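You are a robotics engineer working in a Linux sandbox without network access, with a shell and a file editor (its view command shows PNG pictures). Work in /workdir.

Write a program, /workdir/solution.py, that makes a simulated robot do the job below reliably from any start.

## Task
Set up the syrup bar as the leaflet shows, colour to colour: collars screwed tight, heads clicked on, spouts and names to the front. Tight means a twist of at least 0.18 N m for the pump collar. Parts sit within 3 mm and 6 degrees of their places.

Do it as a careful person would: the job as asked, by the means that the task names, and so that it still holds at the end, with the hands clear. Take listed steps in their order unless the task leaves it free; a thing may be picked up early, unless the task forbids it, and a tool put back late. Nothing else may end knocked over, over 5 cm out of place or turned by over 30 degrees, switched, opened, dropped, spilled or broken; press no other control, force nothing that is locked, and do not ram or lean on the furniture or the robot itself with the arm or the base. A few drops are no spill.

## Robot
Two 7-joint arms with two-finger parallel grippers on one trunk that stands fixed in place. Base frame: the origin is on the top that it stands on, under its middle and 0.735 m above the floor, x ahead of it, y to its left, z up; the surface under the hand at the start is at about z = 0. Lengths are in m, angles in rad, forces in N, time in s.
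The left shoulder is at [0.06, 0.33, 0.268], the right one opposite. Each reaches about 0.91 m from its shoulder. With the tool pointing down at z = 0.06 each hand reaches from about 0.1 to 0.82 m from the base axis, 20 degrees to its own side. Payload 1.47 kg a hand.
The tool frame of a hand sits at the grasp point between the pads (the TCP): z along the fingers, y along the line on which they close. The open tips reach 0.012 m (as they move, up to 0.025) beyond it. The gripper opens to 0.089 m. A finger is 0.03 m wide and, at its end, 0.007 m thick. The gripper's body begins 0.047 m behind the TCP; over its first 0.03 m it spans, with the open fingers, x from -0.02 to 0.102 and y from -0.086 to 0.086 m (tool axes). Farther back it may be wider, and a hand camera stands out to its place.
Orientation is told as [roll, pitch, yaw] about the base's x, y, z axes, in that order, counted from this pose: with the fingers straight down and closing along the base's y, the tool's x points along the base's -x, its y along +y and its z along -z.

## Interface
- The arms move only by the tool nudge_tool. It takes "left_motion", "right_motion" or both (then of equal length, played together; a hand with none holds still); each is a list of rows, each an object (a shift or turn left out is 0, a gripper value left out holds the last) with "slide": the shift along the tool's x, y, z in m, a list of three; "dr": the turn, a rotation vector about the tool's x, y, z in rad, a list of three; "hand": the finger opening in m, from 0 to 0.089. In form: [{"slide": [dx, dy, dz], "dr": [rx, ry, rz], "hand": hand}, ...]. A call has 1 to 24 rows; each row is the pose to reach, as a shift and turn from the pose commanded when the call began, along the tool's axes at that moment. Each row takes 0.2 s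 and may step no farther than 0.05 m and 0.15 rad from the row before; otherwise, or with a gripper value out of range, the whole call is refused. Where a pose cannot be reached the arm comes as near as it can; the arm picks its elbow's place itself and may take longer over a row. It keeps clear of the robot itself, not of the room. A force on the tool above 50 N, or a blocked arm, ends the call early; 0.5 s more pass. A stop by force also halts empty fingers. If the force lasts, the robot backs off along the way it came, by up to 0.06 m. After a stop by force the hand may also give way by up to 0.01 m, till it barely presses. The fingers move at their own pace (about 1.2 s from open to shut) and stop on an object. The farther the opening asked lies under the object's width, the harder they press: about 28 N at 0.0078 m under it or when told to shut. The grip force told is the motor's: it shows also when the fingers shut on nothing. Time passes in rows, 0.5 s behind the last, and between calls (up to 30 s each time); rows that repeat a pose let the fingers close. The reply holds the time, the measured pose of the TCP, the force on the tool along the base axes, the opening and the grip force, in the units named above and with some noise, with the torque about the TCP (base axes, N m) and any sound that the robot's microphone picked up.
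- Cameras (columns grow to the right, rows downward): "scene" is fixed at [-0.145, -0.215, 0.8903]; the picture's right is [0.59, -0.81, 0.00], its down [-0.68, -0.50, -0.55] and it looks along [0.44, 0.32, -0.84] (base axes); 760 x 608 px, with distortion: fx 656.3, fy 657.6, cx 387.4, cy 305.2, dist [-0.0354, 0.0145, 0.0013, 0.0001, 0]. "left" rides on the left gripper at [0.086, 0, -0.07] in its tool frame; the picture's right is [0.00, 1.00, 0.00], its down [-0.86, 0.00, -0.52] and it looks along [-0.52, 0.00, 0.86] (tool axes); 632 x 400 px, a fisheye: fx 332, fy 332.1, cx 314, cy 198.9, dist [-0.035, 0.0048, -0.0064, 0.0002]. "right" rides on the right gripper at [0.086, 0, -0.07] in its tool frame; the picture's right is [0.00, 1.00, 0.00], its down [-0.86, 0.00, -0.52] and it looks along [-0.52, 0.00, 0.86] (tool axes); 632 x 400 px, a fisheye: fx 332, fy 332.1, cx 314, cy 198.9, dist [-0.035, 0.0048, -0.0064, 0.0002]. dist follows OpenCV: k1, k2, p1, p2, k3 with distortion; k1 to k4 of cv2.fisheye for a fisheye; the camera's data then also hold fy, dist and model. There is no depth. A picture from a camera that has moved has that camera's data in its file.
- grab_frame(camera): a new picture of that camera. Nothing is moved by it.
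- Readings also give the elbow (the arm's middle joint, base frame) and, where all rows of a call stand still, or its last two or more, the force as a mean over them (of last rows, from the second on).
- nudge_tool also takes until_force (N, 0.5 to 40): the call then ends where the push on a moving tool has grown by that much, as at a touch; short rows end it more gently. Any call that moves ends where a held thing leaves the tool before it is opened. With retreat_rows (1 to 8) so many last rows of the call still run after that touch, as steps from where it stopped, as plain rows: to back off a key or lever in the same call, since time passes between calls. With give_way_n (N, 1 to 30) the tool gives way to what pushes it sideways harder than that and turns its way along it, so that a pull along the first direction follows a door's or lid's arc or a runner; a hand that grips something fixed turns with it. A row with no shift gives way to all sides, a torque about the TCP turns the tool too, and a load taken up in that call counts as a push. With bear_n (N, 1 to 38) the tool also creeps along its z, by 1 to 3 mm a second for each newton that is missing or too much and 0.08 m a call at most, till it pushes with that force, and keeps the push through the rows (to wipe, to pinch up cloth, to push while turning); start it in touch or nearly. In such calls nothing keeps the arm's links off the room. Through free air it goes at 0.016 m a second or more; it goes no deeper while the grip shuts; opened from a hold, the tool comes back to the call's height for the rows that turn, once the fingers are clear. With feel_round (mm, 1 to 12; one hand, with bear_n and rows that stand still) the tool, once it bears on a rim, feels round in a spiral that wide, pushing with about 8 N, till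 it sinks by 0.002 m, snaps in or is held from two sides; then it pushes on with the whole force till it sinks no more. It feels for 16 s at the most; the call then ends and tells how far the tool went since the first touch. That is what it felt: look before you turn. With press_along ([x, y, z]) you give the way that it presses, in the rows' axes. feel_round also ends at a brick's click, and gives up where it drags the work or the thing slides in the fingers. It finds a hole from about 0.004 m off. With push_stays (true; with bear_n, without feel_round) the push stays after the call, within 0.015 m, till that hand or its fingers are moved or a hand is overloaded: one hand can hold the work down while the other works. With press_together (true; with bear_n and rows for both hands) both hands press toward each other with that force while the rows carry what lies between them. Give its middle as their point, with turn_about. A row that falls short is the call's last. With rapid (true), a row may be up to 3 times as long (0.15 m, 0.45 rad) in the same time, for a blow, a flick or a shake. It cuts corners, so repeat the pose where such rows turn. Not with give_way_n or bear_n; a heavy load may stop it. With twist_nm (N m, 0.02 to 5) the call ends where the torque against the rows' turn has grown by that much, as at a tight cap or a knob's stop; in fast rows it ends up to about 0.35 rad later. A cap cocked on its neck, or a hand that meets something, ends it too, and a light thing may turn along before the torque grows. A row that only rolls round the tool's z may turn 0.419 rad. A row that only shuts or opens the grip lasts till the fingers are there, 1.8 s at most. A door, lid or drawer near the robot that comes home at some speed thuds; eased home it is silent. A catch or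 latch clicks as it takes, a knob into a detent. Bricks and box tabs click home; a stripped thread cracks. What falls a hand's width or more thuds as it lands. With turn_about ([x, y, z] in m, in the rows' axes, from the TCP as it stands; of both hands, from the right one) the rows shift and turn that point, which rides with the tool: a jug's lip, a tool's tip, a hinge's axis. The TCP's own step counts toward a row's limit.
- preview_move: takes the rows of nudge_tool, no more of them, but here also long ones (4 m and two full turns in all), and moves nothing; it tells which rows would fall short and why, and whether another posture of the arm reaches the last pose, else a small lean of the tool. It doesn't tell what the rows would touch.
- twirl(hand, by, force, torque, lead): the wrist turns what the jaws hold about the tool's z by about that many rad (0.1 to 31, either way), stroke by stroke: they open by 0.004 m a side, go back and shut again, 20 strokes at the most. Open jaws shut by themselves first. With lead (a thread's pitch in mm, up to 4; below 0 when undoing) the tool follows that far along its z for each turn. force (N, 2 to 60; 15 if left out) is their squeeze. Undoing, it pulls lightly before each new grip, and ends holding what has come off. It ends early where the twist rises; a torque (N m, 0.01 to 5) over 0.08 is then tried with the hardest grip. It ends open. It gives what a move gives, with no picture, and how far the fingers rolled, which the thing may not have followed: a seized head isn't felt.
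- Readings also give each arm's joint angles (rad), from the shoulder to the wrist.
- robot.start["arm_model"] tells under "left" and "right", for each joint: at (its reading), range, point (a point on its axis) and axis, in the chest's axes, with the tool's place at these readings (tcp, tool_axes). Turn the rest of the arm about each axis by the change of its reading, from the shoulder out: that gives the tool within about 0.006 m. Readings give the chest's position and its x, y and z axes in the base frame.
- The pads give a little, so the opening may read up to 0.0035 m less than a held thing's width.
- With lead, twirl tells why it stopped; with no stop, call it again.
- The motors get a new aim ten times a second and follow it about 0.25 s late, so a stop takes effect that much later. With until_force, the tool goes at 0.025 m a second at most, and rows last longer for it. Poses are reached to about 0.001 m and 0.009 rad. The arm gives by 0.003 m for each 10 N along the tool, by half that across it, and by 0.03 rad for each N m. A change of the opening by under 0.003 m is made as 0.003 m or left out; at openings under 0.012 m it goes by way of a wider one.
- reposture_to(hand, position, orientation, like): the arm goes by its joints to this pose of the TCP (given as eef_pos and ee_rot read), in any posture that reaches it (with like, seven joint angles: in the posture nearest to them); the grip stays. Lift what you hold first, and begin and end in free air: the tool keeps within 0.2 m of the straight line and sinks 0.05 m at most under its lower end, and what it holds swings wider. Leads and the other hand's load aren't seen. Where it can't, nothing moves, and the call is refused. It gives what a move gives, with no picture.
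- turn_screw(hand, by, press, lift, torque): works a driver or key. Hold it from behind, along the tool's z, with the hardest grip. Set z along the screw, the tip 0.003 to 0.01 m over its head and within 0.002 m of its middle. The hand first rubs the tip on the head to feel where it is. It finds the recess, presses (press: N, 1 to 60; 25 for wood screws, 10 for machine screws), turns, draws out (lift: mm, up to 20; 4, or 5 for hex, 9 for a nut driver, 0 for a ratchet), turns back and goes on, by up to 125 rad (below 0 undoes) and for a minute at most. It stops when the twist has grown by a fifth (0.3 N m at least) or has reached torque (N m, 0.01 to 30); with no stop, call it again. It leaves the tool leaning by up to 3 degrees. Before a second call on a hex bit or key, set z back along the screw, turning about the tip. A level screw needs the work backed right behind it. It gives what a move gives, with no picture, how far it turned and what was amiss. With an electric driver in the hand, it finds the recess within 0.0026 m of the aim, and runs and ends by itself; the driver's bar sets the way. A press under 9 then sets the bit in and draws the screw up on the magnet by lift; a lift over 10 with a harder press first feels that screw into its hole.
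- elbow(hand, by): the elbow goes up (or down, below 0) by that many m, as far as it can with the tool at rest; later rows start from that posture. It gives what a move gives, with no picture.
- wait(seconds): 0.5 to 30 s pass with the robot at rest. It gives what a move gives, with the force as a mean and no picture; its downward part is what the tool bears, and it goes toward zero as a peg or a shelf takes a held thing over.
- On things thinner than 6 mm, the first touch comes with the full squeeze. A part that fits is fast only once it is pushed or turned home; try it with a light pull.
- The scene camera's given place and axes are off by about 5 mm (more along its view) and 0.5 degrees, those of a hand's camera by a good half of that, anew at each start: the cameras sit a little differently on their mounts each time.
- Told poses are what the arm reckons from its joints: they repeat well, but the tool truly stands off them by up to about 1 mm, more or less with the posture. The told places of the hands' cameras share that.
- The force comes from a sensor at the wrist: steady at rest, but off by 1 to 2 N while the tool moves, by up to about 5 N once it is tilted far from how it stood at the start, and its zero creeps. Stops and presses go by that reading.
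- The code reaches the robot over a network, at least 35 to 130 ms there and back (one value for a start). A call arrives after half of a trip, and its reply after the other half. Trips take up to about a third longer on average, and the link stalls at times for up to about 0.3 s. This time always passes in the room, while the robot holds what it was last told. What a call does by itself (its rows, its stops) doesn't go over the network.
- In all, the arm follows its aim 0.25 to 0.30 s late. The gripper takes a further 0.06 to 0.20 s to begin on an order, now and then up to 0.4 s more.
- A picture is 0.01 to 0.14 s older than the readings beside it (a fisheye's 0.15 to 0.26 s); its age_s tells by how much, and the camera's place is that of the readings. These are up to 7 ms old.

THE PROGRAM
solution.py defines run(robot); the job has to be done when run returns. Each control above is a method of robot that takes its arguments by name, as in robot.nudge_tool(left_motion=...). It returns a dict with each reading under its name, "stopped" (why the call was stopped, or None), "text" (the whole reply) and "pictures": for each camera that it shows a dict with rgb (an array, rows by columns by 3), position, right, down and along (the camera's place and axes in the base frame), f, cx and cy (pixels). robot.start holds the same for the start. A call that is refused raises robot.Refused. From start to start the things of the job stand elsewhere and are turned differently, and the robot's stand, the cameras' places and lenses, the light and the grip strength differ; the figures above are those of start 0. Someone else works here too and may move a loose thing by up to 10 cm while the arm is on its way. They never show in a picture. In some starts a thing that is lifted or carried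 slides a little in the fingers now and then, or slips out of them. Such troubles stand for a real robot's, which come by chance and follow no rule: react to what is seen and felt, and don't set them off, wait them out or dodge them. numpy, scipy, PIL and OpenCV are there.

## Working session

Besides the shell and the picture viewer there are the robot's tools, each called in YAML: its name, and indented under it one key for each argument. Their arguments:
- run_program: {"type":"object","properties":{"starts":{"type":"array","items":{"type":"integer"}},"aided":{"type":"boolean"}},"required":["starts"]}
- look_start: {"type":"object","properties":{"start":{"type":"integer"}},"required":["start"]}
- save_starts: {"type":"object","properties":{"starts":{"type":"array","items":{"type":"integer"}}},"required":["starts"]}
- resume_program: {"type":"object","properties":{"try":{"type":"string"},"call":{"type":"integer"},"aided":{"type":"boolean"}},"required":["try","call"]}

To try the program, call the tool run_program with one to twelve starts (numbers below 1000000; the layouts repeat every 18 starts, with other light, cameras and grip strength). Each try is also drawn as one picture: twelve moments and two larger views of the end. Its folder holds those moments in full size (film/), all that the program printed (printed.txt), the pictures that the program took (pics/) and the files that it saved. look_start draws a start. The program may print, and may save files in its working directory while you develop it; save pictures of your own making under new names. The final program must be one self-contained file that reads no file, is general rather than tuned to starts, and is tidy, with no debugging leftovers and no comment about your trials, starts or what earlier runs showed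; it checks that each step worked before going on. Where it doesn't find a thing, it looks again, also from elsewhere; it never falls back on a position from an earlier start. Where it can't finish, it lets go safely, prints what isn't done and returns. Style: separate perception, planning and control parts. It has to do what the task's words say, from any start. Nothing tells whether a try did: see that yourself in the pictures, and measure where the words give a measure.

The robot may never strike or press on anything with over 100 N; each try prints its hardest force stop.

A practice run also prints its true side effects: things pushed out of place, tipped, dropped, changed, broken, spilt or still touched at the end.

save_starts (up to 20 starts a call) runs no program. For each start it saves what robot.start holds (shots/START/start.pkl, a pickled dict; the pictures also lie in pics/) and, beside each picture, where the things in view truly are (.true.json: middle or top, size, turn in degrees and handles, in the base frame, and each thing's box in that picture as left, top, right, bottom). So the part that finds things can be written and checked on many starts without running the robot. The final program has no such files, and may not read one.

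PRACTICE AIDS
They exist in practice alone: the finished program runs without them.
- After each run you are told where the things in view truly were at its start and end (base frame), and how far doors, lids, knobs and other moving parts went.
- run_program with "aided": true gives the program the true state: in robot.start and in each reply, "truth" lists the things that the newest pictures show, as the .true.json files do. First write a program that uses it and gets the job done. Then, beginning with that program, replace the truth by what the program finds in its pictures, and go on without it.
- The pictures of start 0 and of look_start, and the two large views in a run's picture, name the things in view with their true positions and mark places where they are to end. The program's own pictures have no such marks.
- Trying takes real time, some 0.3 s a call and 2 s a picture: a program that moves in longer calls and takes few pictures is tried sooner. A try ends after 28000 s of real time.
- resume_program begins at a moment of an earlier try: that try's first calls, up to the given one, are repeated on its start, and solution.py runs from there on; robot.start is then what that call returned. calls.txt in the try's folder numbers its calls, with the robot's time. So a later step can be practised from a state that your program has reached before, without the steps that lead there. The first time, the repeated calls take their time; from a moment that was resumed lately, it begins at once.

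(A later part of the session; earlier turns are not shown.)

```bash
cd /workdir; ls; wc -l src/*; cat runs/015_start16/log.txt | tail -60
```

```text
base.py
build.py
cam.py
dbg.py
dev.py
dv.py
e1.py
e10.py
e11.py
e12.py
e13.py
e14.py
e15.py
e16.py
e17.py
e2.py
e3.py
e4.py
e5.py
e6.py
e7.py
e8.py
e9.py
k0.py
kin.py
mkroom.py
mont.py
ov.py
pics
room.pkl
runs
shots
solution.py
spheres.py
src
st1.py
start0
t1.py
t10.py
t11.py
t2.py
t3.py
t4.py
t5.py
t6.py
t7.py
t8.py
t9.py
truth.py
v
  149 src/a_geometry.py
   77 src/b_shapes.py
  130 src/c_arm.py
  320 src/d_vision.py
  118 src/e_scene.py
  271 src/f_planning.py
   68 src/g_control.py
  369 src/h_job.py
 1502 total
  289 p37     fit green bottle 0.83/0.61 [366.8  85.7  12.2] 1.8 0.0  err [-0.2  0.7 -1.8]
  294 p38     held green pump 0.38/0.70 [366.4  86.2 250.8] -28.4 1.4  err [ 4.1 -1.3  1.8]
  294 p38     fit green bottle 0.67/0.56 [366.2  86.   12.3] 1.9 0.0  err [-0.8  1.  -1.7]
  295 p38  over green pump l [366.4  84.2 274.1] F [-0.4  0.1 -0.3] gap 0.0147 q [ 0.6 -0.2  0.   2.1  0.   1.3  0.2]
  296 p38     reply stopped in row 3 (left hand): the force on the tool changed by as much as was asked; the commanded pose now lies on the row's line, as far along as the tool got {}
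  296 p38  down 111.6 True green pump l [366.6  84.2 273.6] F [-0.3 -0.7  0.3] gap 0.0147 q [ 0.6 -0.2  0.   2.1  0.   1.3  0.2]
  298 p39     held green pump 0.43/0.67 [366.   86.8 251.4] -28.5 2.3  err [ 6.2 -2.7  3.4]
  298 p39     fit green bottle 0.73/0.57 [366.3  85.9  12.5] 1.8 0.0  err [-0.7  0.9 -1.5]
  300 p39  over green pump l [368.1  83.5 272.7] F [-0.6 -0.3 -0.1] gap 0.0147 q [ 0.6 -0.2  0.   2.1  0.   1.4  0.2]
  302 p39     reply stopped in row 9 (left hand): the force on the tool changed by as much as was asked; the commanded pose now lies on the row's line, as far along as the tool got {}
  302 p39  down 88.1 True green pump l [367.5  83.  248.6] F [-0.4 -0.2 -0.1] gap 0.0147 q [ 0.6 -0.2  0.   2.1  0.   1.3  0.2]
  304 p40     held green pump 0.43/0.68 [365.9  86.7 252. ] -28.4 0.4  err [ 6.9 -2.1  4. ]
  304 p40     fit green bottle 0.75/0.58 [366.3  85.9  12.7] 2.2 0.0  err [-0.7  0.9 -1.3]
  306 p40  over green pump l [366.9  82.5 271.4] F [-0.1 -0.3 -0.2] gap 0.0147 q [ 0.6 -0.2  0.   2.1  0.   1.4  0.2]
  308 p40     reply stopped in row 8 (left hand): the force on the tool changed by as much as was asked; the commanded pose now lies on the row's line, as far along as the tool got {}
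  308 p40  down 88.5 True green pump l [368.   82.5 248.4] F [-0.2 -0.2 -0.2] gap 0.0147 q [ 0.6 -0.2  0.   2.1  0.   1.3  0.2]
  310 p41     held green pump 0.42/0.67 [365.6  85.  251.3] -28.2 0.2  err [ 7.6 -2.9  4.3]
  310 p41     fit green bottle 0.75/0.59 [366.3  85.8  12.9] 1.8 0.0  err [-0.7  0.8 -1.1]
  312 p41  over green pump l [367.7  84.6 271.7] F [-0.3  0.   0.1] gap 0.0147 q [ 0.6 -0.2  0.1  2.1  0.   1.3  0.2]
  314 p41     reply stopped in row 8 (left hand): the force on the tool changed by as much as was asked; the commanded pose now lies on the row's line, as far along as the tool got {}
  314 p41  down 88.3 True green pump l [367.2  84.  248. ] F [-0.1 -0.2 -0.3] gap 0.0147 q [ 0.6 -0.2  0.1  2.2  0.   1.3  0.2]
  316 p42     held green pump 0.44/0.66 [365.7  87.4 250.7] -28.2 0.9  err [ 7.2 -2.5  3.7]
  316 p42     fit green bottle 0.75/0.58 [366.2  85.8  13.1] 1.8 0.0  err [-0.8  0.8 -0.9]
  317 p42  over green pump l [368.5  83.1 272.6] F [-0.7  0.   0.1] gap 0.0147 q [ 0.6 -0.2  0.1  2.1  0.   1.3  0.2]
  320 p42     reply stopped in row 9 (left hand): the force on the tool changed by as much as was asked; the commanded pose now lies on the row's line, as far along as the tool got {}
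  320 p42  down 87.6 True green pump l [369.3  82.8 247.9] F [-0.2 -0.2  0. ] gap 0.0147 q [ 0.6 -0.2  0.1  2.2  0.   1.3  0.2]
  322 p43     held green pump 0.44/0.65 [366.5  86.7 251. ] -28.6 1.1  err [ 7. -2.  3.]
  322 p43     fit green bottle 0.74/0.58 [366.5  85.8  13.3] 1.6 0.0  err [-0.5  0.8 -0.7]
  323 p43  over green pump l [367.3  82.8 273.1] F [-0.3  0.1 -0.1] gap 0.0147 q [ 0.6 -0.2  0.1  2.1  0.   1.3  0.2]
  326 p43     reply stopped in row 9 (left hand): the force on the tool changed by as much as was asked; the commanded pose now lies on the row's line, as far along as the tool got {}
  326 p43  down 86.7 True green pump l [367.1  83.3 247.6] F [-0.4 -0.1 -0.2] gap 0.0147 q [ 0.6 -0.2  0.1  2.2  0.   1.2  0.2]
  328 p44     held green pump 0.41/0.65 [364.8  86.3 252.3] -28.6 0.4  err [ 7.  -2.7  3.3]
  328 p44     fit green bottle 0.72/0.59 [366.2  85.6  13.4] 1.7 0.0  err [ 0.2  0.6 -0.6]
  329 p44  over green pump l [370.4  80.8 272.3] F [-0.4 -0.1 -0.2] gap 0.0147 q [ 0.6 -0.2  0.1  2.1  0.   1.3  0.2]
  332 p44     reply stopped in row 9 (left hand): the force on the tool changed by as much as was asked; the commanded pose now lies on the row's line, as far along as the tool got {}
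  332 p44  down 86.6 True green pump l [371.6  80.6 247.1] F [-0.4  0.  -0.2] gap 0.0147 q [ 0.6 -0.2  0.1  2.2  0.   1.3  0.2]
  334 p45     held green pump 0.44/0.66 [366.   85.2 250.7] -28.6 1.8  err [ 6.2 -2.3  2.7]
  334 p45     fit green bottle 0.76/0.59 [366.2  85.6  13.5] 2.0 0.0  err [ 0.2  0.6 -0.5]
  335 p45  over green pump l [367.   84.  273.7] F [-0.4  0.  -0.2] gap 0.0147 q [ 0.6 -0.2  0.1  2.1  0.   1.3  0.2]
  338 p45     reply stopped in row 9 (left hand): the force on the tool changed by as much as was asked; the commanded pose now lies on the row's line, as far along as the tool got {}
  338 p45  down 86.0 True green pump l [366.9  83.3 247.1] F [-0.3 -0.2 -0.2] gap 0.0147 q [ 0.6 -0.2  0.1  2.2  0.   1.2  0.2]
  340 p46     held green pump 0.41/0.64 [363.9  87.1 252.2] -28.3 1.1  err [ 6.4 -1.6  3.2]
  340 p46     fit green bottle 0.67/0.56 [366.4  85.6  13.6] 2.2 0.0  err [ 0.4  0.6 -0.4]
  342 p46  over green pump l [367.3  80.5 273.1] F [-0.4 -0.2  0. ] gap 0.0147 q [ 0.6 -0.2  0.1  2.1  0.   1.3  0.2]
  344 p46     reply stopped in row 12 (left hand): the force on the tool changed by as much as was asked; the commanded pose now lies on the row's line, as far along as the tool got {}
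  344 p46  down 77.0 True green pump l [367.6  81.5 237.7] F [-0.3  0.1  0. ] gap 0.0147 q [ 0.6 -0.2  0.1  2.2  0.   1.2  0.2]
  347 p47     held green pump 0.36/0.62 [363.9  84.7 252.8] -28.0 0.7  err [ 7.6 -2.   3.8]
  347 p47     fit green bottle 0.73/0.58 [366.4  85.6  13.6] 1.8 0.0  err [ 0.4  0.6 -0.4]
  348 p47  over green pump l [370.9  83.4 271.5] F [-0.5 -0.1  0. ] gap 0.0147 q [ 0.6 -0.2  0.1  2.2  0.   1.3  0.1]
  351 p47     reply stopped in row 12 (left hand): the force on the tool changed by as much as was asked; the commanded pose now lies on the row's line, as far along as the tool got {}
  351 p47  down 76.6 True green pump l [371.   82.6 236.3] F [-0.7 -0.3 -0.2] gap 0.0147 q [ 0.6 -0.2  0.1  2.2  0.   1.2  0.1]
  353 p47  TROUBLE <run_path>.Trouble: the green pump does not go in
  358 p48     held green pump 0.38/0.62 [366.2  86.7 322.6] -28.7 4.7  err [ 6.1 -0.8  1.7]
  358 p48     fit green bottle 0.81/0.61 [366.5  85.9  13.6] 1.4 0.0  err [ 0.5  0.9 -0.4]
  363 p49     held green pump 0.28/0.61 [366.3  84.7 252.4] -28.2 1.3  err [ 5.6 -1.   2.4]
  363 p49  TROUBLE <run_path>.Trouble: the green pump is not seen in the hand
  368 p50     held green pump 0.34/0.62 [366.6  86.3 325.3] -28.5 0.6  err [ 6.9 -0.8  2.3]
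  368 p50     fit green bottle 0.82/0.61 [366.4  85.5  13.7] 1.6 0.0  err [ 0.4  0.5 -0.3]
  373 p51     held green pump 0.31/0.63 [366.6  84.7 251.6] -27.8 3.1  err [ 5.  -0.8  2.6]
  373 p51  TROUBLE <run_path>.Trouble: the green pump is not seen in the hand
```

```bash
cd /workdir; cat src/a_geometry.py src/b_shapes.py
```

```text
"""Sets up the syrup bar: bottles, pumps, collars, heads and name cards go into the caddy."""
import itertools
from typing import NamedTuple

import cv2
import numpy as np
from scipy.spatial.distance import cdist
from scipy.spatial.transform import Rotation

# ======================================================================================
# Geometry: poses are 4 x 4 matrices, things are sets of rounded prisms
# ======================================================================================

UP = np.array([0.0, 0.0, 1.0])
TOOL_DOWN = np.diag([-1.0, 1.0, -1.0])


def pose_of(position=(0, 0, 0), turn=(0, 0, 0)):
    """A pose from a position and either a rotation vector or a rotation matrix."""
    pose = np.eye(4)
    pose[:3, :3] = turn if np.ndim(turn) == 2 else cv2.Rodrigues(np.array(turn, float))[0]
    pose[:3, 3] = position
    return pose


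def flat_pose(x, y, yaw, z=0.0):
    return pose_of((x, y, z), (0, 0, yaw))


def shifted(pose, shift):
    return pose_of(shift) @ pose


def raised(pose, height):
    return shifted(pose, height * UP)


def inverse(pose):
    return pose_of(-pose[:3, 3] @ pose[:3, :3], pose[:3, :3].T)


def carry(pose, points):
    return np.asarray(points, float) @ pose[:3, :3].T + pose[:3, 3]


def turn_of(pose):
    return Rotation.from_matrix(pose[..., :3, :3]).as_rotvec()


def yaw_of(pose):
    return np.arctan2(pose[1, 0], pose[0, 0])


def tilt_of(pose):
    return np.arccos(np.clip(pose[2, 2], -1, 1))


def wrap(angle, period=2 * np.pi):
    return (angle + period / 2) % period - period / 2


def length(vectors):
    return np.linalg.norm(vectors, axis=-1)


def unit(vectors):
    return vectors / (length(vectors)[..., None] + 1e-12)


def apart(a, b):
    return length(a[:3, 3] - b[:3, 3])


class Solid:
    """A prism with rounded corners along the z of its frame. Painted ones are looked for."""

    def __init__(self, paint, size, frame, corner=0.0, bevel=(0.0, 0.0)):
        self.paint, self.frame, self.corner = paint, frame, corner
        self.half = np.array(size) / 2
        arcs = np.linspace(0, np.pi / 2, 8 if corner else 1)
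        angles = np.concatenate([arcs + k * np.pi / 2 for k in range(4)])
        signs = np.repeat([[1, 1], [-1, 1], [-1, -1], [1, -1]], len(arcs), axis=0)
        ring = (signs * (self.half[:2] - corner)
                + corner * np.column_stack([np.cos(angles), np.sin(angles)]))
        layers = [np.column_stack([ring * (1 - edge * (1 - np.cos(a)) / self.half[:2]),
                                   np.full(len(ring), end * (self.half[2] - edge * (1 - np.sin(a))))])
                  for end, edge in zip((-1, 1), bevel)
                  for a in np.linspace(0, np.pi / 2, 4 if edge else 1)]
        self.corners = carry(frame, np.vstack(layers))


def block(paint, width, depth, bottom, top, at=(0, 0), **rounding):
    return Solid(paint, (width, depth, top - bottom), pose_of((*at, (bottom + top) / 2)), **rounding)


def disc(paint, diameter, bottom, top, at=(0, 0), **rounding):
    return block(paint, diameter, diameter, bottom, top, at, corner=diameter / 2, **rounding)


def rod(paint, diameter, start, end, **rounding):
    start, end = np.array(start, float), np.array(end, float)
    turn = Rotation.align_vectors([unit(end - start)], [UP])[0].as_matrix()
    return Solid(paint, (diameter, diameter, length(end - start)), pose_of((start + end) / 2, turn),
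                 corner=diameter / 2, **rounding)


class Obstacles:
    """Many solids in the base frame, packed for distance and line-of-sight queries."""

    SIDES = np.array([[np.cos(a), np.sin(a), 0] for a in np.arange(8) * np.pi / 8] + [UP])

    def __init__(self, placed):
        """placed: pairs of a solid and the pose of its thing."""
        frames = np.array([pose @ solid.frame for solid, pose in placed]).reshape(-1, 4, 4)
        self.solids = [solid for solid, _ in placed]
        self.middle, self.axes = frames[:, :3, 3], frames[:, :3, :3]
        self.half = np.array([solid.half for solid in self.solids]).reshape(-1, 3)
        self.corner = np.array([solid.corner for solid in self.solids])

    def distance(self, points):
        """Signed distance from each of the points to the nearest solid."""
        flat = points.reshape(-1, 3)
        nearest = np.full(len(flat), 1.0)
        for middle, axes, half, corner in zip(self.middle, self.axes, self.half, self.corner):
            offset = flat - middle
            near = np.flatnonzero(np.einsum('ij,ij->i', offset, offset) < (length(half) + 0.11) ** 2)
            over = np.abs(offset[near] @ axes) - half + [corner, corner, 0]
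            side = length(np.maximum(over[:, :2], 0)) + np.minimum(over[:, :2].max(1), 0) - corner
            both = np.column_stack([side, over[:, 2]])
            gap = length(np.maximum(both, 0)) + np.minimum(both.max(1), 0)
            nearest[near] = np.minimum(nearest[near], gap)
        return nearest.reshape(points.shape[:-1])

    def entries(self, eye, points):
        """For each line of sight and solid: where it enters (1 is at the point), or inf."""
        rays = points - eye
        entry = np.full((len(points), len(self.solids)), np.inf)
        offset = self.middle - eye
        along = unit(rays) @ offset.T
        ray, k = np.nonzero(length(offset) ** 2 - np.maximum(along, 0) ** 2 < length(self.half) ** 2)
        rounded = self.corner[k, None] * (np.abs(self.SIDES[:, :2]).sum(1) - length(self.SIDES[:, :2]))
        reach = self.half[k] @ np.abs(self.SIDES).T - rounded
        start = np.einsum('ni,nij->nj', -offset[k], self.axes[k]) @ self.SIDES.T
        pace = np.einsum('ni,nij->nj', rays[ray], self.axes[k]) @ self.SIDES.T + 1e-12
        near, far = (-reach - start) / pace, (reach - start) / pace
        first, last = np.minimum(near, far).max(1), np.maximum(near, far).min(1)
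        hit = (first < last) & (last > 0)
        entry[ray[hit], k[hit]] = first[hit]
        return entry


# ======================================================================================
# The things of the job. Each frame has z up and the thing's front towards -y.
# ======================================================================================

COLOURS = ('yellow', 'red', 'green')
PLACES = (-0.08, 0.0, 0.08)          # along the caddy, left to right as seen from its front
POCKET, POCKET_Y, POCKET_FLOOR = 0.052, 0.0175, 0.014
SLOT_Y, SLOT_FLOOR = -0.0385, 0.024
CADDY_TOP, HEAD_TOP = 0.04, 0.0238
SEAT_HEIGHTS = {'bottle': POCKET_FLOOR, 'pump': 0.136, 'collar': 0.123, 'head': 0.167, 'card': SLOT_FLOOR}
PUMP_PITCH, CARD_PITCH = 0.062, 0.08
RACK_TOP = 0.12
HOLDER_FLOOR, HOLDER_TOP = 0.005, 0.015
LEAFLET_SIZE, LEAFLET_LEAN = (0.42, 0.302), 0.525


def shape_of(kind, paint):
    """The solids of a kind of thing. Parts have their origin where they bear on their seat."""
    if kind == 'bottle':
        return [block(paint, 0.0494, 0.0494, 0, 0.1, corner=0.0055, bevel=(0.002, 0.0095)),
                disc(paint, 0.028, 0.099, 0.122)]
    if kind == 'pump':
        return [disc(paint, 0.0258, 0, 0.003), disc(paint, 0.0145, 0.003, 0.0185, bevel=(0, 0.002)),
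                disc('white', 0.008, 0.018, 0.0436), disc(paint, 0.018, -0.024, 0),
                disc(None, 0.006, -0.108, -0.024)]
    if kind == 'collar':
        return [disc('black', 0.037, 0, 0.018, bevel=(0, 0.001))]
    if kind == 'head':
        return [disc(paint, 0.021, 0, 0.021), disc(paint, 0.026, 0.02, HEAD_TOP, bevel=(0.001, 0.002)),
                rod(paint, 0.0066, (0, -0.009, 0.018), (0, -0.04, 0.017)),
                rod(paint, 0.0064, (0, -0.0388, 0.0175), (0, -0.0417, 0.01))]
    if kind == 'card':
        return [block(paint, 0.0518, 0.003, 0, 0.046)]
    if kind == 'caddy':
        def wall(left, right, front, back, corner=0.0):
            return block('walnut', right - left, back - front, POCKET_FLOOR, CADDY_TOP,
                         ((left + right) / 2, (front + back) / 2), corner=corner, bevel=(0, 0.001))
        front, back = POCKET_Y - POCKET / 2, POCKET_Y + POCKET / 2
        return [*[block('white', POCKET + 0.004, POCKET + 0.004, 0.013, POCKET_FLOOR, (x, POCKET_Y)) for x in PLACES],
                block(None, 0.256, 0.114, 0, 0.008, corner=0.011),
                block('walnut', 0.256, 0.114, 0.008, POCKET_FLOOR - 0.0002, corner=0.011),
                wall(-0.118, 0.118, -0.057, front), wall(-0.118, 0.118, back, 0.057),
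                wall(-0.128, -0.08 - POCKET / 2, -0.057, 0.057, 0.011),
                wall(0.08 + POCKET / 2, 0.128, -0.057, 0.057, 0.011),
                wall(POCKET / 2 - 0.08, -POCKET / 2, -0.02, 0.05), wall(POCKET / 2, 0.08 - POCKET / 2, -0.02, 0.05),
                *[block('shade', 0.055, 0.006, CADDY_TOP, CADDY_TOP + 0.0002, (x, SLOT_Y)) for x in PLACES]]
    if kind == 'rack':
        return [block(None, 0.176, 0.044, 0.112, RACK_TOP - 0.0002), block(None, 0.176, 0.068, 0, 0.004),
                *[block(None, 0.008, 0.044, 0, 0.112, (x, 0)) for x in (-0.084, 0.084)]]
    if kind == 'holder':
        return [block(None, 0.232, 0.038, 0, HOLDER_TOP)]
    if kind == 'leaflet':
        width, height = LEAFLET_SIZE
        sheet = pose_of(turn=(-LEAFLET_LEAN, 0, 0)) @ pose_of((0, 0.002, height / 2))
        return [Solid('white', (width, 0.004, height), sheet), block(None, width, 0.2, 0, 0.02, (0, 0.12))]
    return [block(None, 4.0, 1.0, 0, 2.0, (0, 0.5))]


class Thing:
    """Something in the room and where it is believed to be."""

    def __init__(self, kind, colour=None, pose=None):
        self.kind, self.colour, self.pose = kind, colour, pose
        self.solids = shape_of(kind, colour)

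    def __str__(self):
        return f'{self.colour} {self.kind}' if self.colour else self.kind

    def placed(self):
        return [] if self.pose is None else [(solid, self.pose) for solid in self.solids]


def seat_of(kind, colour, caddy):
    """Where a part of this kind and colour belongs, for a pose of the caddy."""
    return caddy @ pose_of((PLACES[COLOURS.index(colour)], SLOT_Y if kind == 'card' else POCKET_Y, SEAT_HEIGHTS[kind]))
```

```bash
cd /workdir; cat src/d_vision.py
```

```text
# ======================================================================================
# Perception: pictures, outlines of models in them, fits and searches
# ======================================================================================

def ramp(values, low, high):
    return np.clip((values - low) / (high - low), 0, 1)


# How much a pixel looks like a paint, from its logarithmic red/green, green/blue and brightness
# relative to the wood of the table.
PAINTS = {
    'red': lambda rg, gb, light: ramp(rg - 0.25 * np.maximum(gb, 0), 0.12, 0.28),
    'green': lambda rg, gb, light: ramp(np.minimum(0.75 * gb, 0) - rg, 0.14, 0.32),
    'yellow': lambda rg, gb, light: np.interp(gb - 1.5 * np.maximum(np.abs(rg) - 0.17, 0), (-0.2, 0.1, 0.3), (-0.6, 0, 1)),
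    'black': lambda rg, gb, light: ramp(-gb, 0.14, 0.28) * ramp(-light, -0.2, 0.15) * ramp(-rg, -0.05, 0.08),
    'white': lambda rg, gb, light: ramp(-gb, 0.1, 0.22) * ramp(light, -0.6, -0.3) * ramp(-np.abs(rg + 0.2), -0.3, -0.2),
    'wood': lambda rg, gb, light: ramp(-np.hypot(1.5 * rg, gb), -0.25, -0.12),
    'walnut': lambda rg, gb, light: 2.5 * np.clip(0.5 * rg - light, -0.5, 1.2),
    'shade': lambda rg, gb, light: -2.5 * light,
}
CELL = 0.004
TABLE_GRID = np.stack(np.meshgrid(np.arange(240) * CELL - 0.1, np.arange(384) * CELL - 0.56, indexing='ij'), -1)
MOUNT_SLACK = (0.004, 0.004, 0.004, 0.01, 0.01, 0.01)
EDGES_PER_VIEW = 120      # more edge points of one thing in one view than this tell nothing new


class View:
    """A picture, its camera, and the parts of the robot that may hide things in it."""

    def __init__(self, picture, mount, robot_solids):
        self.told = pose_of(picture['position'],
                            Rotation.from_matrix(np.column_stack(
                                [picture['right'], picture['down'], picture['along']])).as_matrix())
        self.mount, self.robot_solids = mount, robot_solids
        self.fisheye = picture.get('model') == 'fisheye'
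        self.focal = np.array([picture['f'], picture.get('fy', picture['f'])])
        self.centre = np.array([picture['cx'], picture['cy']])
        self.dist = np.array(picture.get('dist', np.zeros(5)), float)
        self.rgb = cv2.GaussianBlur(np.asarray(picture['rgb'], np.float32), (0, 0), 0.7)
        self.size = np.array(self.rgb.shape[1::-1])
        logs = np.log(self.rgb + 8)
        tones = np.dstack([logs[..., 0] - logs[..., 1], logs[..., 1] - logs[..., 2], logs[..., 1]])
        self.tones = tones - self.wood_tone(tones[::3, ::3].reshape(-1, 3))
        self.maps = {}

    @staticmethod
    def wood_tone(tones):
        wood = np.array([0.26, 0.37, 4.75], np.float32)
        for width in (0.16, 0.12, 0.1):
            near = tones[(length(tones[:, :2] - wood[:2]) < width) & (tones[:, 2] > 4.0)]
            if len(near) > 300:
                wood = np.median(near, axis=0)
        return wood

    @property
    def pose(self):
        return self.told @ self.mount

    def paint(self, name):
        if name not in self.maps:
            self.maps[name] = PAINTS[name](*np.moveaxis(self.tones, 2, 0)).astype(np.float32)
        return self.maps[name]

    def project(self, points):
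        """Pixels of points; those behind or far beside the camera land well outside the picture."""
        pose, k = self.pose, self.dist
        local = (points - pose[:3, 3]) @ pose[:3, :3]
        radius = length(local[..., :2])[..., None] + 1e-12
        angle = np.arctan2(radius, local[..., 2:])
        if self.fisheye:
            t = angle ** 2
            flat = local[..., :2] / radius * angle * (1 + t * (k[0] + t * (k[1] + t * (k[2] + t * k[3]))))
        else:
            flat = local[..., :2] / radius * np.tan(np.minimum(angle, 1.0))
            t = (flat ** 2).sum(-1, keepdims=True)
            flat = (flat * (1 + t * (k[0] + t * (k[1] + t * k[4])) + 2 * (flat @ k[[3, 2]])[..., None])
                    + t * k[[3, 2]])
        return self.centre + self.focal * np.where(angle < 1.05, flat, 3.0)

    def on_level(self, pixels, height):
        """Where the lines of sight of pixels meet a level plane."""
        undistort = cv2.fisheye.undistortPoints if self.fisheye else cv2.undistortPoints
        flat = undistort(((pixels - self.centre) / self.focal).reshape(-1, 1, 2), np.eye(3), self.dist)[:, 0]
        rays = np.column_stack([flat, np.ones(len(flat))]) @ self.pose[:3, :3].T
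        return self.pose[:3, 3] + rays * (height - self.pose[2, 3]) / np.minimum(rays[:, 2:], -1e-3)

    def shows(self, pixels):
        return np.all((pixels > 3) & (pixels < self.size - 4), axis=-1)

    def sample(self, image, pixels):
        """Values of an image at a two-dimensional array of pixels."""
        return cv2.remap(image, pixels.astype(np.float32), None, cv2.INTER_LINEAR, borderMode=cv2.BORDER_REPLICATE)


class Outline:
    """The points of a thing's silhouette that should show as edges in a view."""

    def __init__(self, thing, pose, view, scenery, spacing=3.0, above=-1.0):
        eye = view.pose[:3, 3]
        traces = {k: self.trace(carry(pose, solid.corners), eye, spacing / view.focal[0])
                  for k, solid in enumerate(thing.solids) if solid.paint}
        points, outward = (np.vstack(part) for part in zip(*traces.values()))
        source = np.concatenate([[k] * len(trace[0]) for k, trace in traces.items()])
        paints = np.array([str(solid.paint) for solid in thing.solids])[source]
        outward *= length(points - eye)[:, None] / view.focal[0]
        own = Obstacles([(solid, pose) for solid in thing.solids])
        free = self.unhidden(own, eye, points + 1.5 * outward, paints, source) & (points[:, 2] > above)
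        self.whole = max(free.sum(), 1)
        free &= view.shows(view.project(points))
        for step in (0.0, 3.0, -3.0):
            free[free] = self.unhidden(scenery, eye, (points + step * outward)[free], paints[free])
        self.view, self.points, self.paints = view, points[free], paints[free]
        self.pixels = view.project(self.points)
        self.slopes = np.stack([view.project(self.points + 1e-4 * axis) - self.pixels
                                for axis in np.eye(3)], -1) / 1e-4
        tangents = np.einsum('nij,nj->ni', self.slopes, np.cross(self.points - eye, outward[free]))
        self.normals = unit(tangents[:, ::-1] * [1, -1])

    @staticmethod
    def trace(corners, eye, spacing):
        """Points round a convex body as seen from the eye, and the way out from it at each."""
        ahead = unit(corners.mean(0) - eye)
        across = unit(np.cross(ahead, [0.1, 0.9, 0.4]))
        local = (corners - eye) @ np.column_stack([across, np.cross(ahead, across), ahead])
        flat = local[:, :2] / np.maximum(local[:, 2:], 0.01)
        ring = corners[cv2.convexHull(flat.astype(np.float32), returnPoints=False)[:, 0]]
        ring = np.vstack([ring, ring[:1]])
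        rays = unit(ring - eye)
        run = np.concatenate([[0], np.cumsum(length(np.diff(rays, axis=0)))])
        count = int(np.clip(run[-1] / spacing, 8, 150))
        marks = (np.arange(count) + 0.5) * run[-1] / count
        side = np.searchsorted(run, marks) - 1
        points = np.column_stack([np.interp(marks, run, ring[:, i]) for i in range(3)])
        return points, unit(np.cross(rays[side + 1], rays[side]))

    @staticmethod
    def unhidden(obstacles, eye, points, paints, source=None):
        """Nothing stands before the points, and what lies behind them has another paint."""
        if not obstacles.solids:
            return np.ones(len(points), bool)
        entry = obstacles.entries(eye, points)
        if source is not None:
            entry[np.arange(len(points)), source] = np.inf
        first = entry.min(1)
        behind = np.array([str(solid.paint) for solid in obstacles.solids])[entry.argmin(1)]
        alike = (behind == paints) | (behind == 'finger') & (paints == 'black')
        return np.isinf(first) | ((1 - first) * length(points - eye) < 0.004) & ~alike

    def contrast(self, pixels, width=2.0):
        """How much more each point's paint shows inside than outside; pixels is (points, tries, 2)."""
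        result = np.zeros(pixels.shape[:2])
        for name in set(self.paints):
            mine, image = self.paints == name, self.view.paint(name)
            step = width * self.normals[mine, None]
            result[mine] = self.view.sample(image, pixels[mine] - step) - self.view.sample(image, pixels[mine] + step)
        return np.clip(result, -0.5, 1)

    def edges(self, reach):
        """How far out from each point its edge lies in the picture (pixels), and how clearly."""
        steps = np.arange(-reach - 1, reach + 1.25, 0.5)
        line = self.pixels[:, None] + steps[:, None] * self.normals[:, None]
        tangents = self.normals[:, None, ::-1] * [1, -1]
        colours = sum(self.view.sample(self.view.rgb, line + k * tangents) for k in (-1, 0, 1)) / 3
        change = length(colours[:, 2:] - colours[:, :-2])
        peaks = (change[:, 1:-1] >= change[:, :-2]) & (change[:, 1:-1] > change[:, 2:])
        clear = (ramp(change[:, 1:-1] / (length(colours[:, 2:-2]) + 30), 0.01, 0.07)
                 * np.maximum(self.contrast(line[:, 2:-2]), 0) * peaks)
        best = (clear * change[:, 1:-1] ** 0.5 * np.exp(-0.5 * (steps[2:-2] / reach) ** 2)).argmax(1)
        rows = np.arange(len(best))
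        before, top, after = (change[rows, best + k] for k in range(3))
        between = (after - before) / np.maximum(2 * (2 * top - before - after), 1e-6)
        return steps[best + 2] + 0.5 * np.clip(between, -0.5, 0.5), clear[rows, best]

    def effect(self, frame):
        """Pixels that the points move outward for shifts along and turns about the axes of a frame."""
        pull = np.einsum('ni,nij->nj', self.normals, self.slopes)
        return np.hstack([pull @ frame[:3, :3], np.cross(self.points - frame[:3, 3], pull) @ frame[:3, :3]])


def scenery_for(thing, view, things):
    return Obstacles(view.robot_solids + [placed for other in things if other is not thing for placed in other.placed()])


def adjust(movable, views, things, slack, mounts=(), reaches=(6, 4, 3, 2, 2), pivot=None):
    """Moves things, and camera mounts, until the outlines lie on the edges in the views.

    slack: how far a thing may be off along and about its own origin's base axes (six numbers).
    With a pivot, the things move as one body, along and about the axes of that pose.
    """
    bodies = [[thing] for thing in movable] if pivot is None else [movable]
    spread = np.array(list(slack) * len(bodies) + list(MOUNT_SLACK) * len(mounts)) + 1e-9
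    moved = np.zeros(len(spread))
    for reach in reaches:
        frames = [pose_of(body[0].pose[:3, 3]) if pivot is None else pivot for body in bodies]
        rows, misses, weights = [], [], []
        for k, thing, view in ((k, thing, view) for k, body in enumerate(bodies) for thing in body for view in views):
            outline = Outline(thing, thing.pose, view, scenery_for(thing, view, things))
            if len(outline.points) < 8:
                continue
            row = np.zeros((len(outline.points), len(spread)))
            row[:, 6 * k:6 * k + 6] = outline.effect(frames[k])
            for m, mount in enumerate(mounts, len(bodies)):
                if view.mount is mount:
                    row[:, 6 * m:6 * m + 6] = -outline.effect(view.pose)
            miss, clear = outline.edges(reach)
            rows.append(row * spread)
            misses.append(miss)
            weights.append(clear * min(1.0, EDGES_PER_VIEW / len(miss)))
        if not rows:
            return
        rows, misses, weights = np.vstack(rows), np.concatenate(misses), np.concatenate(weights)
        step = np.zeros(len(spread))
        for scale in np.geomspace(reach, reach / 4, 5):
            weighted = rows.T * weights / (1 + ((misses - rows @ step) / scale) ** 2) ** 2
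            step = np.linalg.solve(weighted @ rows + np.eye(len(step)), weighted @ misses - moved)
        moved += step
        changes = [pose_of(*np.split(part, 2)) for part in (step * spread).reshape(-1, 6)]
        for body, frame, change in zip(bodies, frames, changes):
            for thing in body:
                thing.pose = frame @ change @ inverse(frame) @ thing.pose
        for mount, change in zip(mounts, changes[len(bodies):]):
            mount[:] = mount @ change


def support(thing, views, things):
    """The share of a thing's outline that shows as it should, and how many whole outlines were in view."""
    shown = seen = 0.0
    for view in views:
        outline = Outline(thing, thing.pose, view, scenery_for(thing, view, things))
        if len(outline.points):
            shown += outline.edges(2)[1].sum() / outline.whole
            seen += len(outline.points) / outline.whole
    return shown / max(seen, 1e-6), seen


def top_view(views, things, paint, height):
    """The paint on a level over the table, averaged over the views, and how many views see each cell.

    Cells that known things hide, or behind which they show that paint, are not seen.
    """
    points = np.dstack([TABLE_GRID, np.full(TABLE_GRID.shape[:2], height)])
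    sparse = points[1::3, 1::3]
    total, count = np.zeros((2, *points.shape[:2]), np.float32)
    for view in views:
        pixels, scenery = view.project(points), scenery_for(None, view, things)
        limits = [np.inf if solid.paint == paint else 0.99 for solid in scenery.solids]
        clear = view.shows(pixels[1::3, 1::3])
        clear[clear] = np.all(scenery.entries(view.pose[:3, 3], sparse[clear]) >= limits, axis=1)
        seen = view.shows(pixels) & clear.repeat(3, 0).repeat(3, 1)
        total += seen * np.clip(view.sample(view.paint(paint), pixels), 0, 1)
        count += seen
    return total / np.maximum(count, 1), count


def footprint_filter(solids, rest):
    """A filter for top views: positive under the solids in this rest, negative on a rim round them."""
    shapes = [carry(rest, solid.corners)[:, 1::-1] for solid in solids]
    half = int(np.abs(np.vstack(shapes)).max() / CELL) + 7
    under = np.zeros((2 * half + 1, 2 * half + 1), np.uint8)
    for corners in shapes:
        cv2.fillConvexPoly(under, cv2.convexHull(np.round(corners / CELL + half).astype(np.int32)), 1)
    rim = cv2.dilate(under, np.ones((11, 11))) - cv2.dilate(under, np.ones((3, 3)))
    return under / under.sum() - rim / rim.sum()


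def guesses(thing, views, things, rests, allowed, most=5):
    """Yields poses for each spot at which the top view shows the thing's first paint in about its shape."""
    solids = [solid for solid in thing.solids if solid.paint == thing.solids[0].paint]
    paint, count = top_view(views, things, solids[0].paint, carry(rests[0], solids[0].corners)[:, 2].mean())
    paint *= count / (count + 1)
    scores = np.array([cv2.filter2D(paint, -1, footprint_filter(solids, rest)) for rest in rests]) * allowed
    least = max(0.04, 0.3 * scores.max())
    for _ in range(most):
        _, i, j = np.unravel_index(scores.argmax(), scores.shape)
        here = scores[:, max(i - 2, 0):i + 3, max(j - 2, 0):j + 3].max((1, 2))
        if here.max() < least:
            return
        yield [shifted(rests[k], (*TABLE_GRID[i, j], 0)) for k in np.argsort(-here)[:8] if here[k] > 0.6 * here.max()]
        scores[:, length(TABLE_GRID - TABLE_GRID[i, j]) < 0.045] = 0


def best_match(thing, views, things, poses, span=0.02, above=-1.0):
    """The pose, near one of those given, whose outline has the best contrast in the views; and its score."""
    steps = np.linspace(-span, span, 17)
    shifts = np.stack(np.meshgrid(steps, steps, indexing='ij'), -1).reshape(-1, 2)
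    sceneries = [scenery_for(thing, view, things) for view in views]
    best = 0.0, None
    for pose in poses:
        total, seen = np.zeros((17, 17)), 0.0
        for view, scenery in zip(views, sceneries):
            if not view.shows(view.project(carry(pose, thing.solids[0].corners))).any():
                continue
            scale = view.focal[0] / apart(view.pose, pose)
            outline = Outline(thing, pose, view, scenery, max(3.0, span * scale / 4), above)
            if len(outline.points):
                pixels = outline.pixels[:, None] + (outline.slopes[..., :2] @ shifts.T).transpose(0, 2, 1)
                score = outline.contrast(pixels, max(2.0, span * scale / 8)).sum(0).reshape(17, 17) / outline.whole
                total += 0.8 * cv2.dilate(score, np.ones((3, 3))) + 0.2 * score
                seen += len(outline.points) / outline.whole
        if total.max() / (seen + 0.3) > best[0]:
            best = total.max() / (seen + 0.3), shifted(pose, (*shifts[total.argmax()], 0))
    return best


def find_wall(views, things, facing):
    """The pose of the wall that ends the table in about this direction, or None."""
    wood, count = top_view(views, things, 'wood', 0.0)
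    known = cv2.erode((count > 0).astype(np.uint8), np.ones((5, 5))) > 0
    slope = np.dstack(np.gradient(cv2.GaussianBlur(wood, (0, 0), 1)))[known]
    best = 0.15 / CELL, None
    for angle in facing + np.radians(np.arange(-15, 15.5, 0.5)):
        normal = np.array([np.cos(angle), np.sin(angle)])
        cells = np.maximum(TABLE_GRID[known] @ normal / CELL, 0).round().astype(int)
        drop = np.convolve(np.bincount(cells, -slope @ normal), np.ones(5), 'same')
        drop[:int(0.5 / CELL)] = 0
        if drop.max() > best[0]:
            best = drop.max(), flat_pose(*(normal * drop.argmax() * CELL), angle - np.pi / 2)
    return best[1]
```

```bash
cd /workdir; cat src/e_scene.py src/g_control.py
```

```text
# ======================================================================================
# Perception: what is known about the room
# ======================================================================================

def turns(count, period, height=0.0):
    return [flat_pose(0, 0, k * period / count, height) for k in range(count)]


# How things stand before they are picked up, in the order in which they are looked for.
RESTS = {'caddy': turns(72, 2 * np.pi), 'bottle': turns(6, np.pi / 2), 'card': turns(18, np.pi, HOLDER_FLOOR),
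         'head': turns(24, 2 * np.pi), 'pump': turns(1, 0, RACK_TOP), 'collar': turns(1, 0)}
SHOWN_ABOVE = {'card': HOLDER_TOP + 0.001, 'pump': RACK_TOP}
ON_ITS_FOOT = (0.006, 0.006, 0.0004, 0, 0, 0.15)
NEARLY_KNOWN = (0.003, 0.003, 0.0007, 0, 0, 0.08)
ON_ITS_SEAT = (0.002, 0.002, 0.003, 0, 0, 0.08)
IN_THE_FINGERS = (0.002, 0.0008, 0.003, 0.01, 0.08, 0.04)
RECOGNISED = 0.33      # this share of an outline has to show


class Scene:
    """The things in the room. Those that are not found, or are in a hand, have no pose."""

    def __init__(self):
        self.leaflet, self.caddy, self.rack, self.holder = map(Thing, ('leaflet', 'caddy', 'rack', 'holder'))
        self.walls = {facing: Thing('wall') for facing in (0, np.pi / 2, -np.pi / 2)}
        self.parts = {kind: {colour: Thing(kind, colour) for colour in COLOURS} for kind in SEAT_HEIGHTS}
        self.loose = [self.caddy] + [part for kind in list(RESTS)[1:] for part in self.parts[kind].values()]
        self.fixtures = [self.leaflet, self.rack, self.holder, *self.walls.values()]
        self.things = self.loose + self.fixtures

    def missing(self):
        return [thing for thing in self.loose if thing.pose is None]

    def find_room(self, views):
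        if self.leaflet.pose is None:
            anchors = itertools.product(np.arange(0.38, 0.63, 0.08), np.arange(-0.2, 0.3, 0.08),
                                        np.radians(np.arange(-114, -65, 4)))
            self.leaflet.pose = best_match(self.leaflet, views, [], [flat_pose(*anchor) for anchor in anchors], 0.048)[1]
        if self.leaflet.pose is not None:
            adjust([self.leaflet], [view for view in views if view.fisheye], [], (0.02, 0.02, 0, 0, 0, 0.1), reaches=(8, 4))
        for facing, wall in self.walls.items():
            wall.pose = find_wall(views, [self.leaflet], facing)

    def free_cells(self):
        """The cells of the table on which a thing that is not yet found may stand."""
        taken = Obstacles([placed for thing in self.things if thing.kind not in ('rack', 'holder') for placed in thing.placed()])
        feet = np.array([(0, 0)] + [SHOULDER[side][:2] for side in SIDES])
        cells = TABLE_GRID[1::3, 1::3]
        free = ((taken.distance(np.dstack([cells, np.full(cells.shape[:2], 0.015)])) > 0.004) & (cells[..., 0] > 0)
                & (length(cells[:, :, None] - feet).min(-1) > 0.07))
        return free.repeat(3, 0).repeat(3, 1)

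    def find(self, thing, views, least=RECOGNISED):
        """Looks for a thing all over the table."""
        thing.pose, best = None, (0.0, None)
        for poses in list(guesses(thing, views, self.things, RESTS[thing.kind], self.free_cells())):
            thing.pose = best_match(thing, views, self.things, poses, 0.016, SHOWN_ABOVE.get(thing.kind, -1))[1]
            if thing.pose is not None:
                adjust([thing], views, self.things, ON_ITS_FOOT, reaches=(5, 3, 2))
                share, seen = support(thing, views, self.things)
                thing.score = share, seen  #D
                if share > least and seen > 0.5 and share * seen / (seen + 1) > best[0]:
                    best = share * seen / (seen + 1), thing.pose
        thing.pose = best[1]

    def place_stands(self):
        """The rack and the holder stand under their rows of three."""
        for stand, kind, pitch in ((self.rack, 'pump', PUMP_PITCH), (self.holder, 'card', CARD_PITCH)):
            spots = np.array([part.pose[:2, 3] for part in self.parts[kind].values() if part.pose is not None])
            if len(spots) == 3 and abs(cdist(spots, spots).max() - 2 * pitch) < 0.015:
                along = np.linalg.svd(spots - spots.mean(0))[2][0]
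                stand.pose = flat_pose(*spots.mean(0), np.arctan2(along[1], along[0]))

    def survey(self, views, mounts):
        """Finds what is missing, then fits all things and the cameras' mounts together; twice over."""
        for least in (0.7 * RECOGNISED, RECOGNISED):
            for thing in self.loose:
                if thing.pose is None or support(thing, views, self.things)[0] < 0.5:
                    self.find(thing, views, least)
            adjust([thing for thing in self.loose if thing.pose is not None], views, self.things, ON_ITS_FOOT, mounts)
            self.place_stands()

    def refit(self, body, views, slack=NEARLY_KNOWN):
        """Fits things that stand together to close views; tells whether the newest view still shows them."""
        before = [thing.pose for thing in body]
        adjust(body, views, self.things, slack, reaches=(9, 6, 4, 3, 2, 2), pivot=pose_of(body[0].pose[:3, 3]))
        shares, seen = np.array([support(thing, views[-1:], self.things) for thing in body]).T
        DBG.fit(body, views, shares, seen)  #D
        if seen.max() > 0.25 and shares @ seen > RECOGNISED * seen.sum():
            return True
        for thing, pose in zip(body, before):
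            thing.pose = pose
        return seen.max() <= 0.25

    def gone(self, things, view):
        """Those of the things that the view should show well and doesn't."""
        lost = []
        for thing in things:
            before = thing.pose
            adjust([thing], [view], self.things, NEARLY_KNOWN, reaches=(6, 3))
            share, seen = support(thing, [view], self.things)
            thing.pose = before
            if seen > 0.6 and share < 0.5 * RECOGNISED:
                lost.append(thing)
        return lost

    def fit_in_hand(self, part, in_hand, tool, view):
        """The pose in the tool's frame at which the view shows a held part, or None."""
        part.pose = tool @ in_hand
        adjust([part], [view], self.things, IN_THE_FINGERS, reaches=(12, 9, 6, 4, 3, 2, 2),
               pivot=tool @ pose_of(GRIPS[part.kind].pad))
        share, seen = support(part, [view], self.things)
        DBG.fit([part], [view], [share], [seen], 'held')  #D
        view.robot_solids = view.robot_solids + part.placed()
        in_hand, part.pose = inverse(tool) @ part.pose, None
        return in_hand if share > RECOGNISED and seen > 0.1 else None


# ======================================================================================
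# Control: the moves of one arm, and pictures
# ======================================================================================

class Trouble(Exception):
    """A step did not go as it should."""


class Arm:
    """One arm with its latest readings and its camera's mount."""

    def __init__(self, robot, side):
        self.robot, self.side = robot, side
        self.mount = np.eye(4)      # the camera's true pose in the frame of its told pose
        self.load = self.in_hand = None
        self.read(robot.start)

    def read(self, reply):
        def reading(name):
            return np.array(reply[f'{self.side}_{name}'], float)
        self.pose = pose_of(reading('eef_pos'), Rotation.from_euler('xyz', reading('ee_rot')).as_matrix() @ TOOL_DOWN)
        self.joints, self.force, self.gap = reading('joint angles'), reading('wrist_force'), float(reading('finger_gap'))
        DBG.reply(reply)  #D
        return reply

    def nudge(self, rows, **options):
        return self.read(self.robot.nudge_tool(**{f'{self.side}_motion': rows}, **options))

    def move(self, target, step=0.03, **options):
        """Goes straight to a tool pose; returns why it stopped early, if it did."""
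        change = inverse(self.pose) @ target
        slide, turn = change[:3, 3], turn_of(change)
        count = int(min(max(length(slide) / step, length(turn) / 0.1) + 1, 24))
        return self.nudge([{'slide': (share * slide).tolist(), 'dr': (share * turn).tolist()}
                           for share in np.arange(1, count + 1) / count], **options)['stopped']

    def push(self, shift):
        """Shifts the commanded pose along the base axes, whatever the tool bears on; returns the reply."""
        count = int(length(shift) / 0.02 + 1)
        return self.nudge([{'slide': (share * shift @ self.pose[:3, :3]).tolist()} for share in np.arange(1, count + 1) / count])

    def grip(self, opening):
        self.nudge([{'hand': float(opening)}])

    def follow(self, postures):
        for posture in postures:
            tool = tool_at(self.side, posture)
            reply = self.read(self.robot.reposture_to(
                hand=self.side, position=tool[:3, 3].tolist(), like=posture.tolist(),
                orientation=Rotation.from_matrix(tool[:3, :3] @ TOOL_DOWN).as_euler('xyz').tolist()))
            if reply['stopped']:
                raise Trouble(f'the {self.side} arm was stopped: {reply["stopped"]}')

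    def twirl(self, **options):
        return self.read(self.robot.twirl(hand=self.side, **options))

    def rest(self):
        self.read(self.robot.wait(seconds=0.5))


def view_from(picture, camera, arms):
    """A view from a picture that was taken with the arms as they stand."""
    solids = body_solids({side: arm.joints for side, arm in arms.items()},
                         {side: arm.gap for side, arm in arms.items()}, camera)
    DBG.picture(picture, camera, arms)  #D
    return View(picture, arms[camera].mount if camera in arms else np.eye(4), solids)
```

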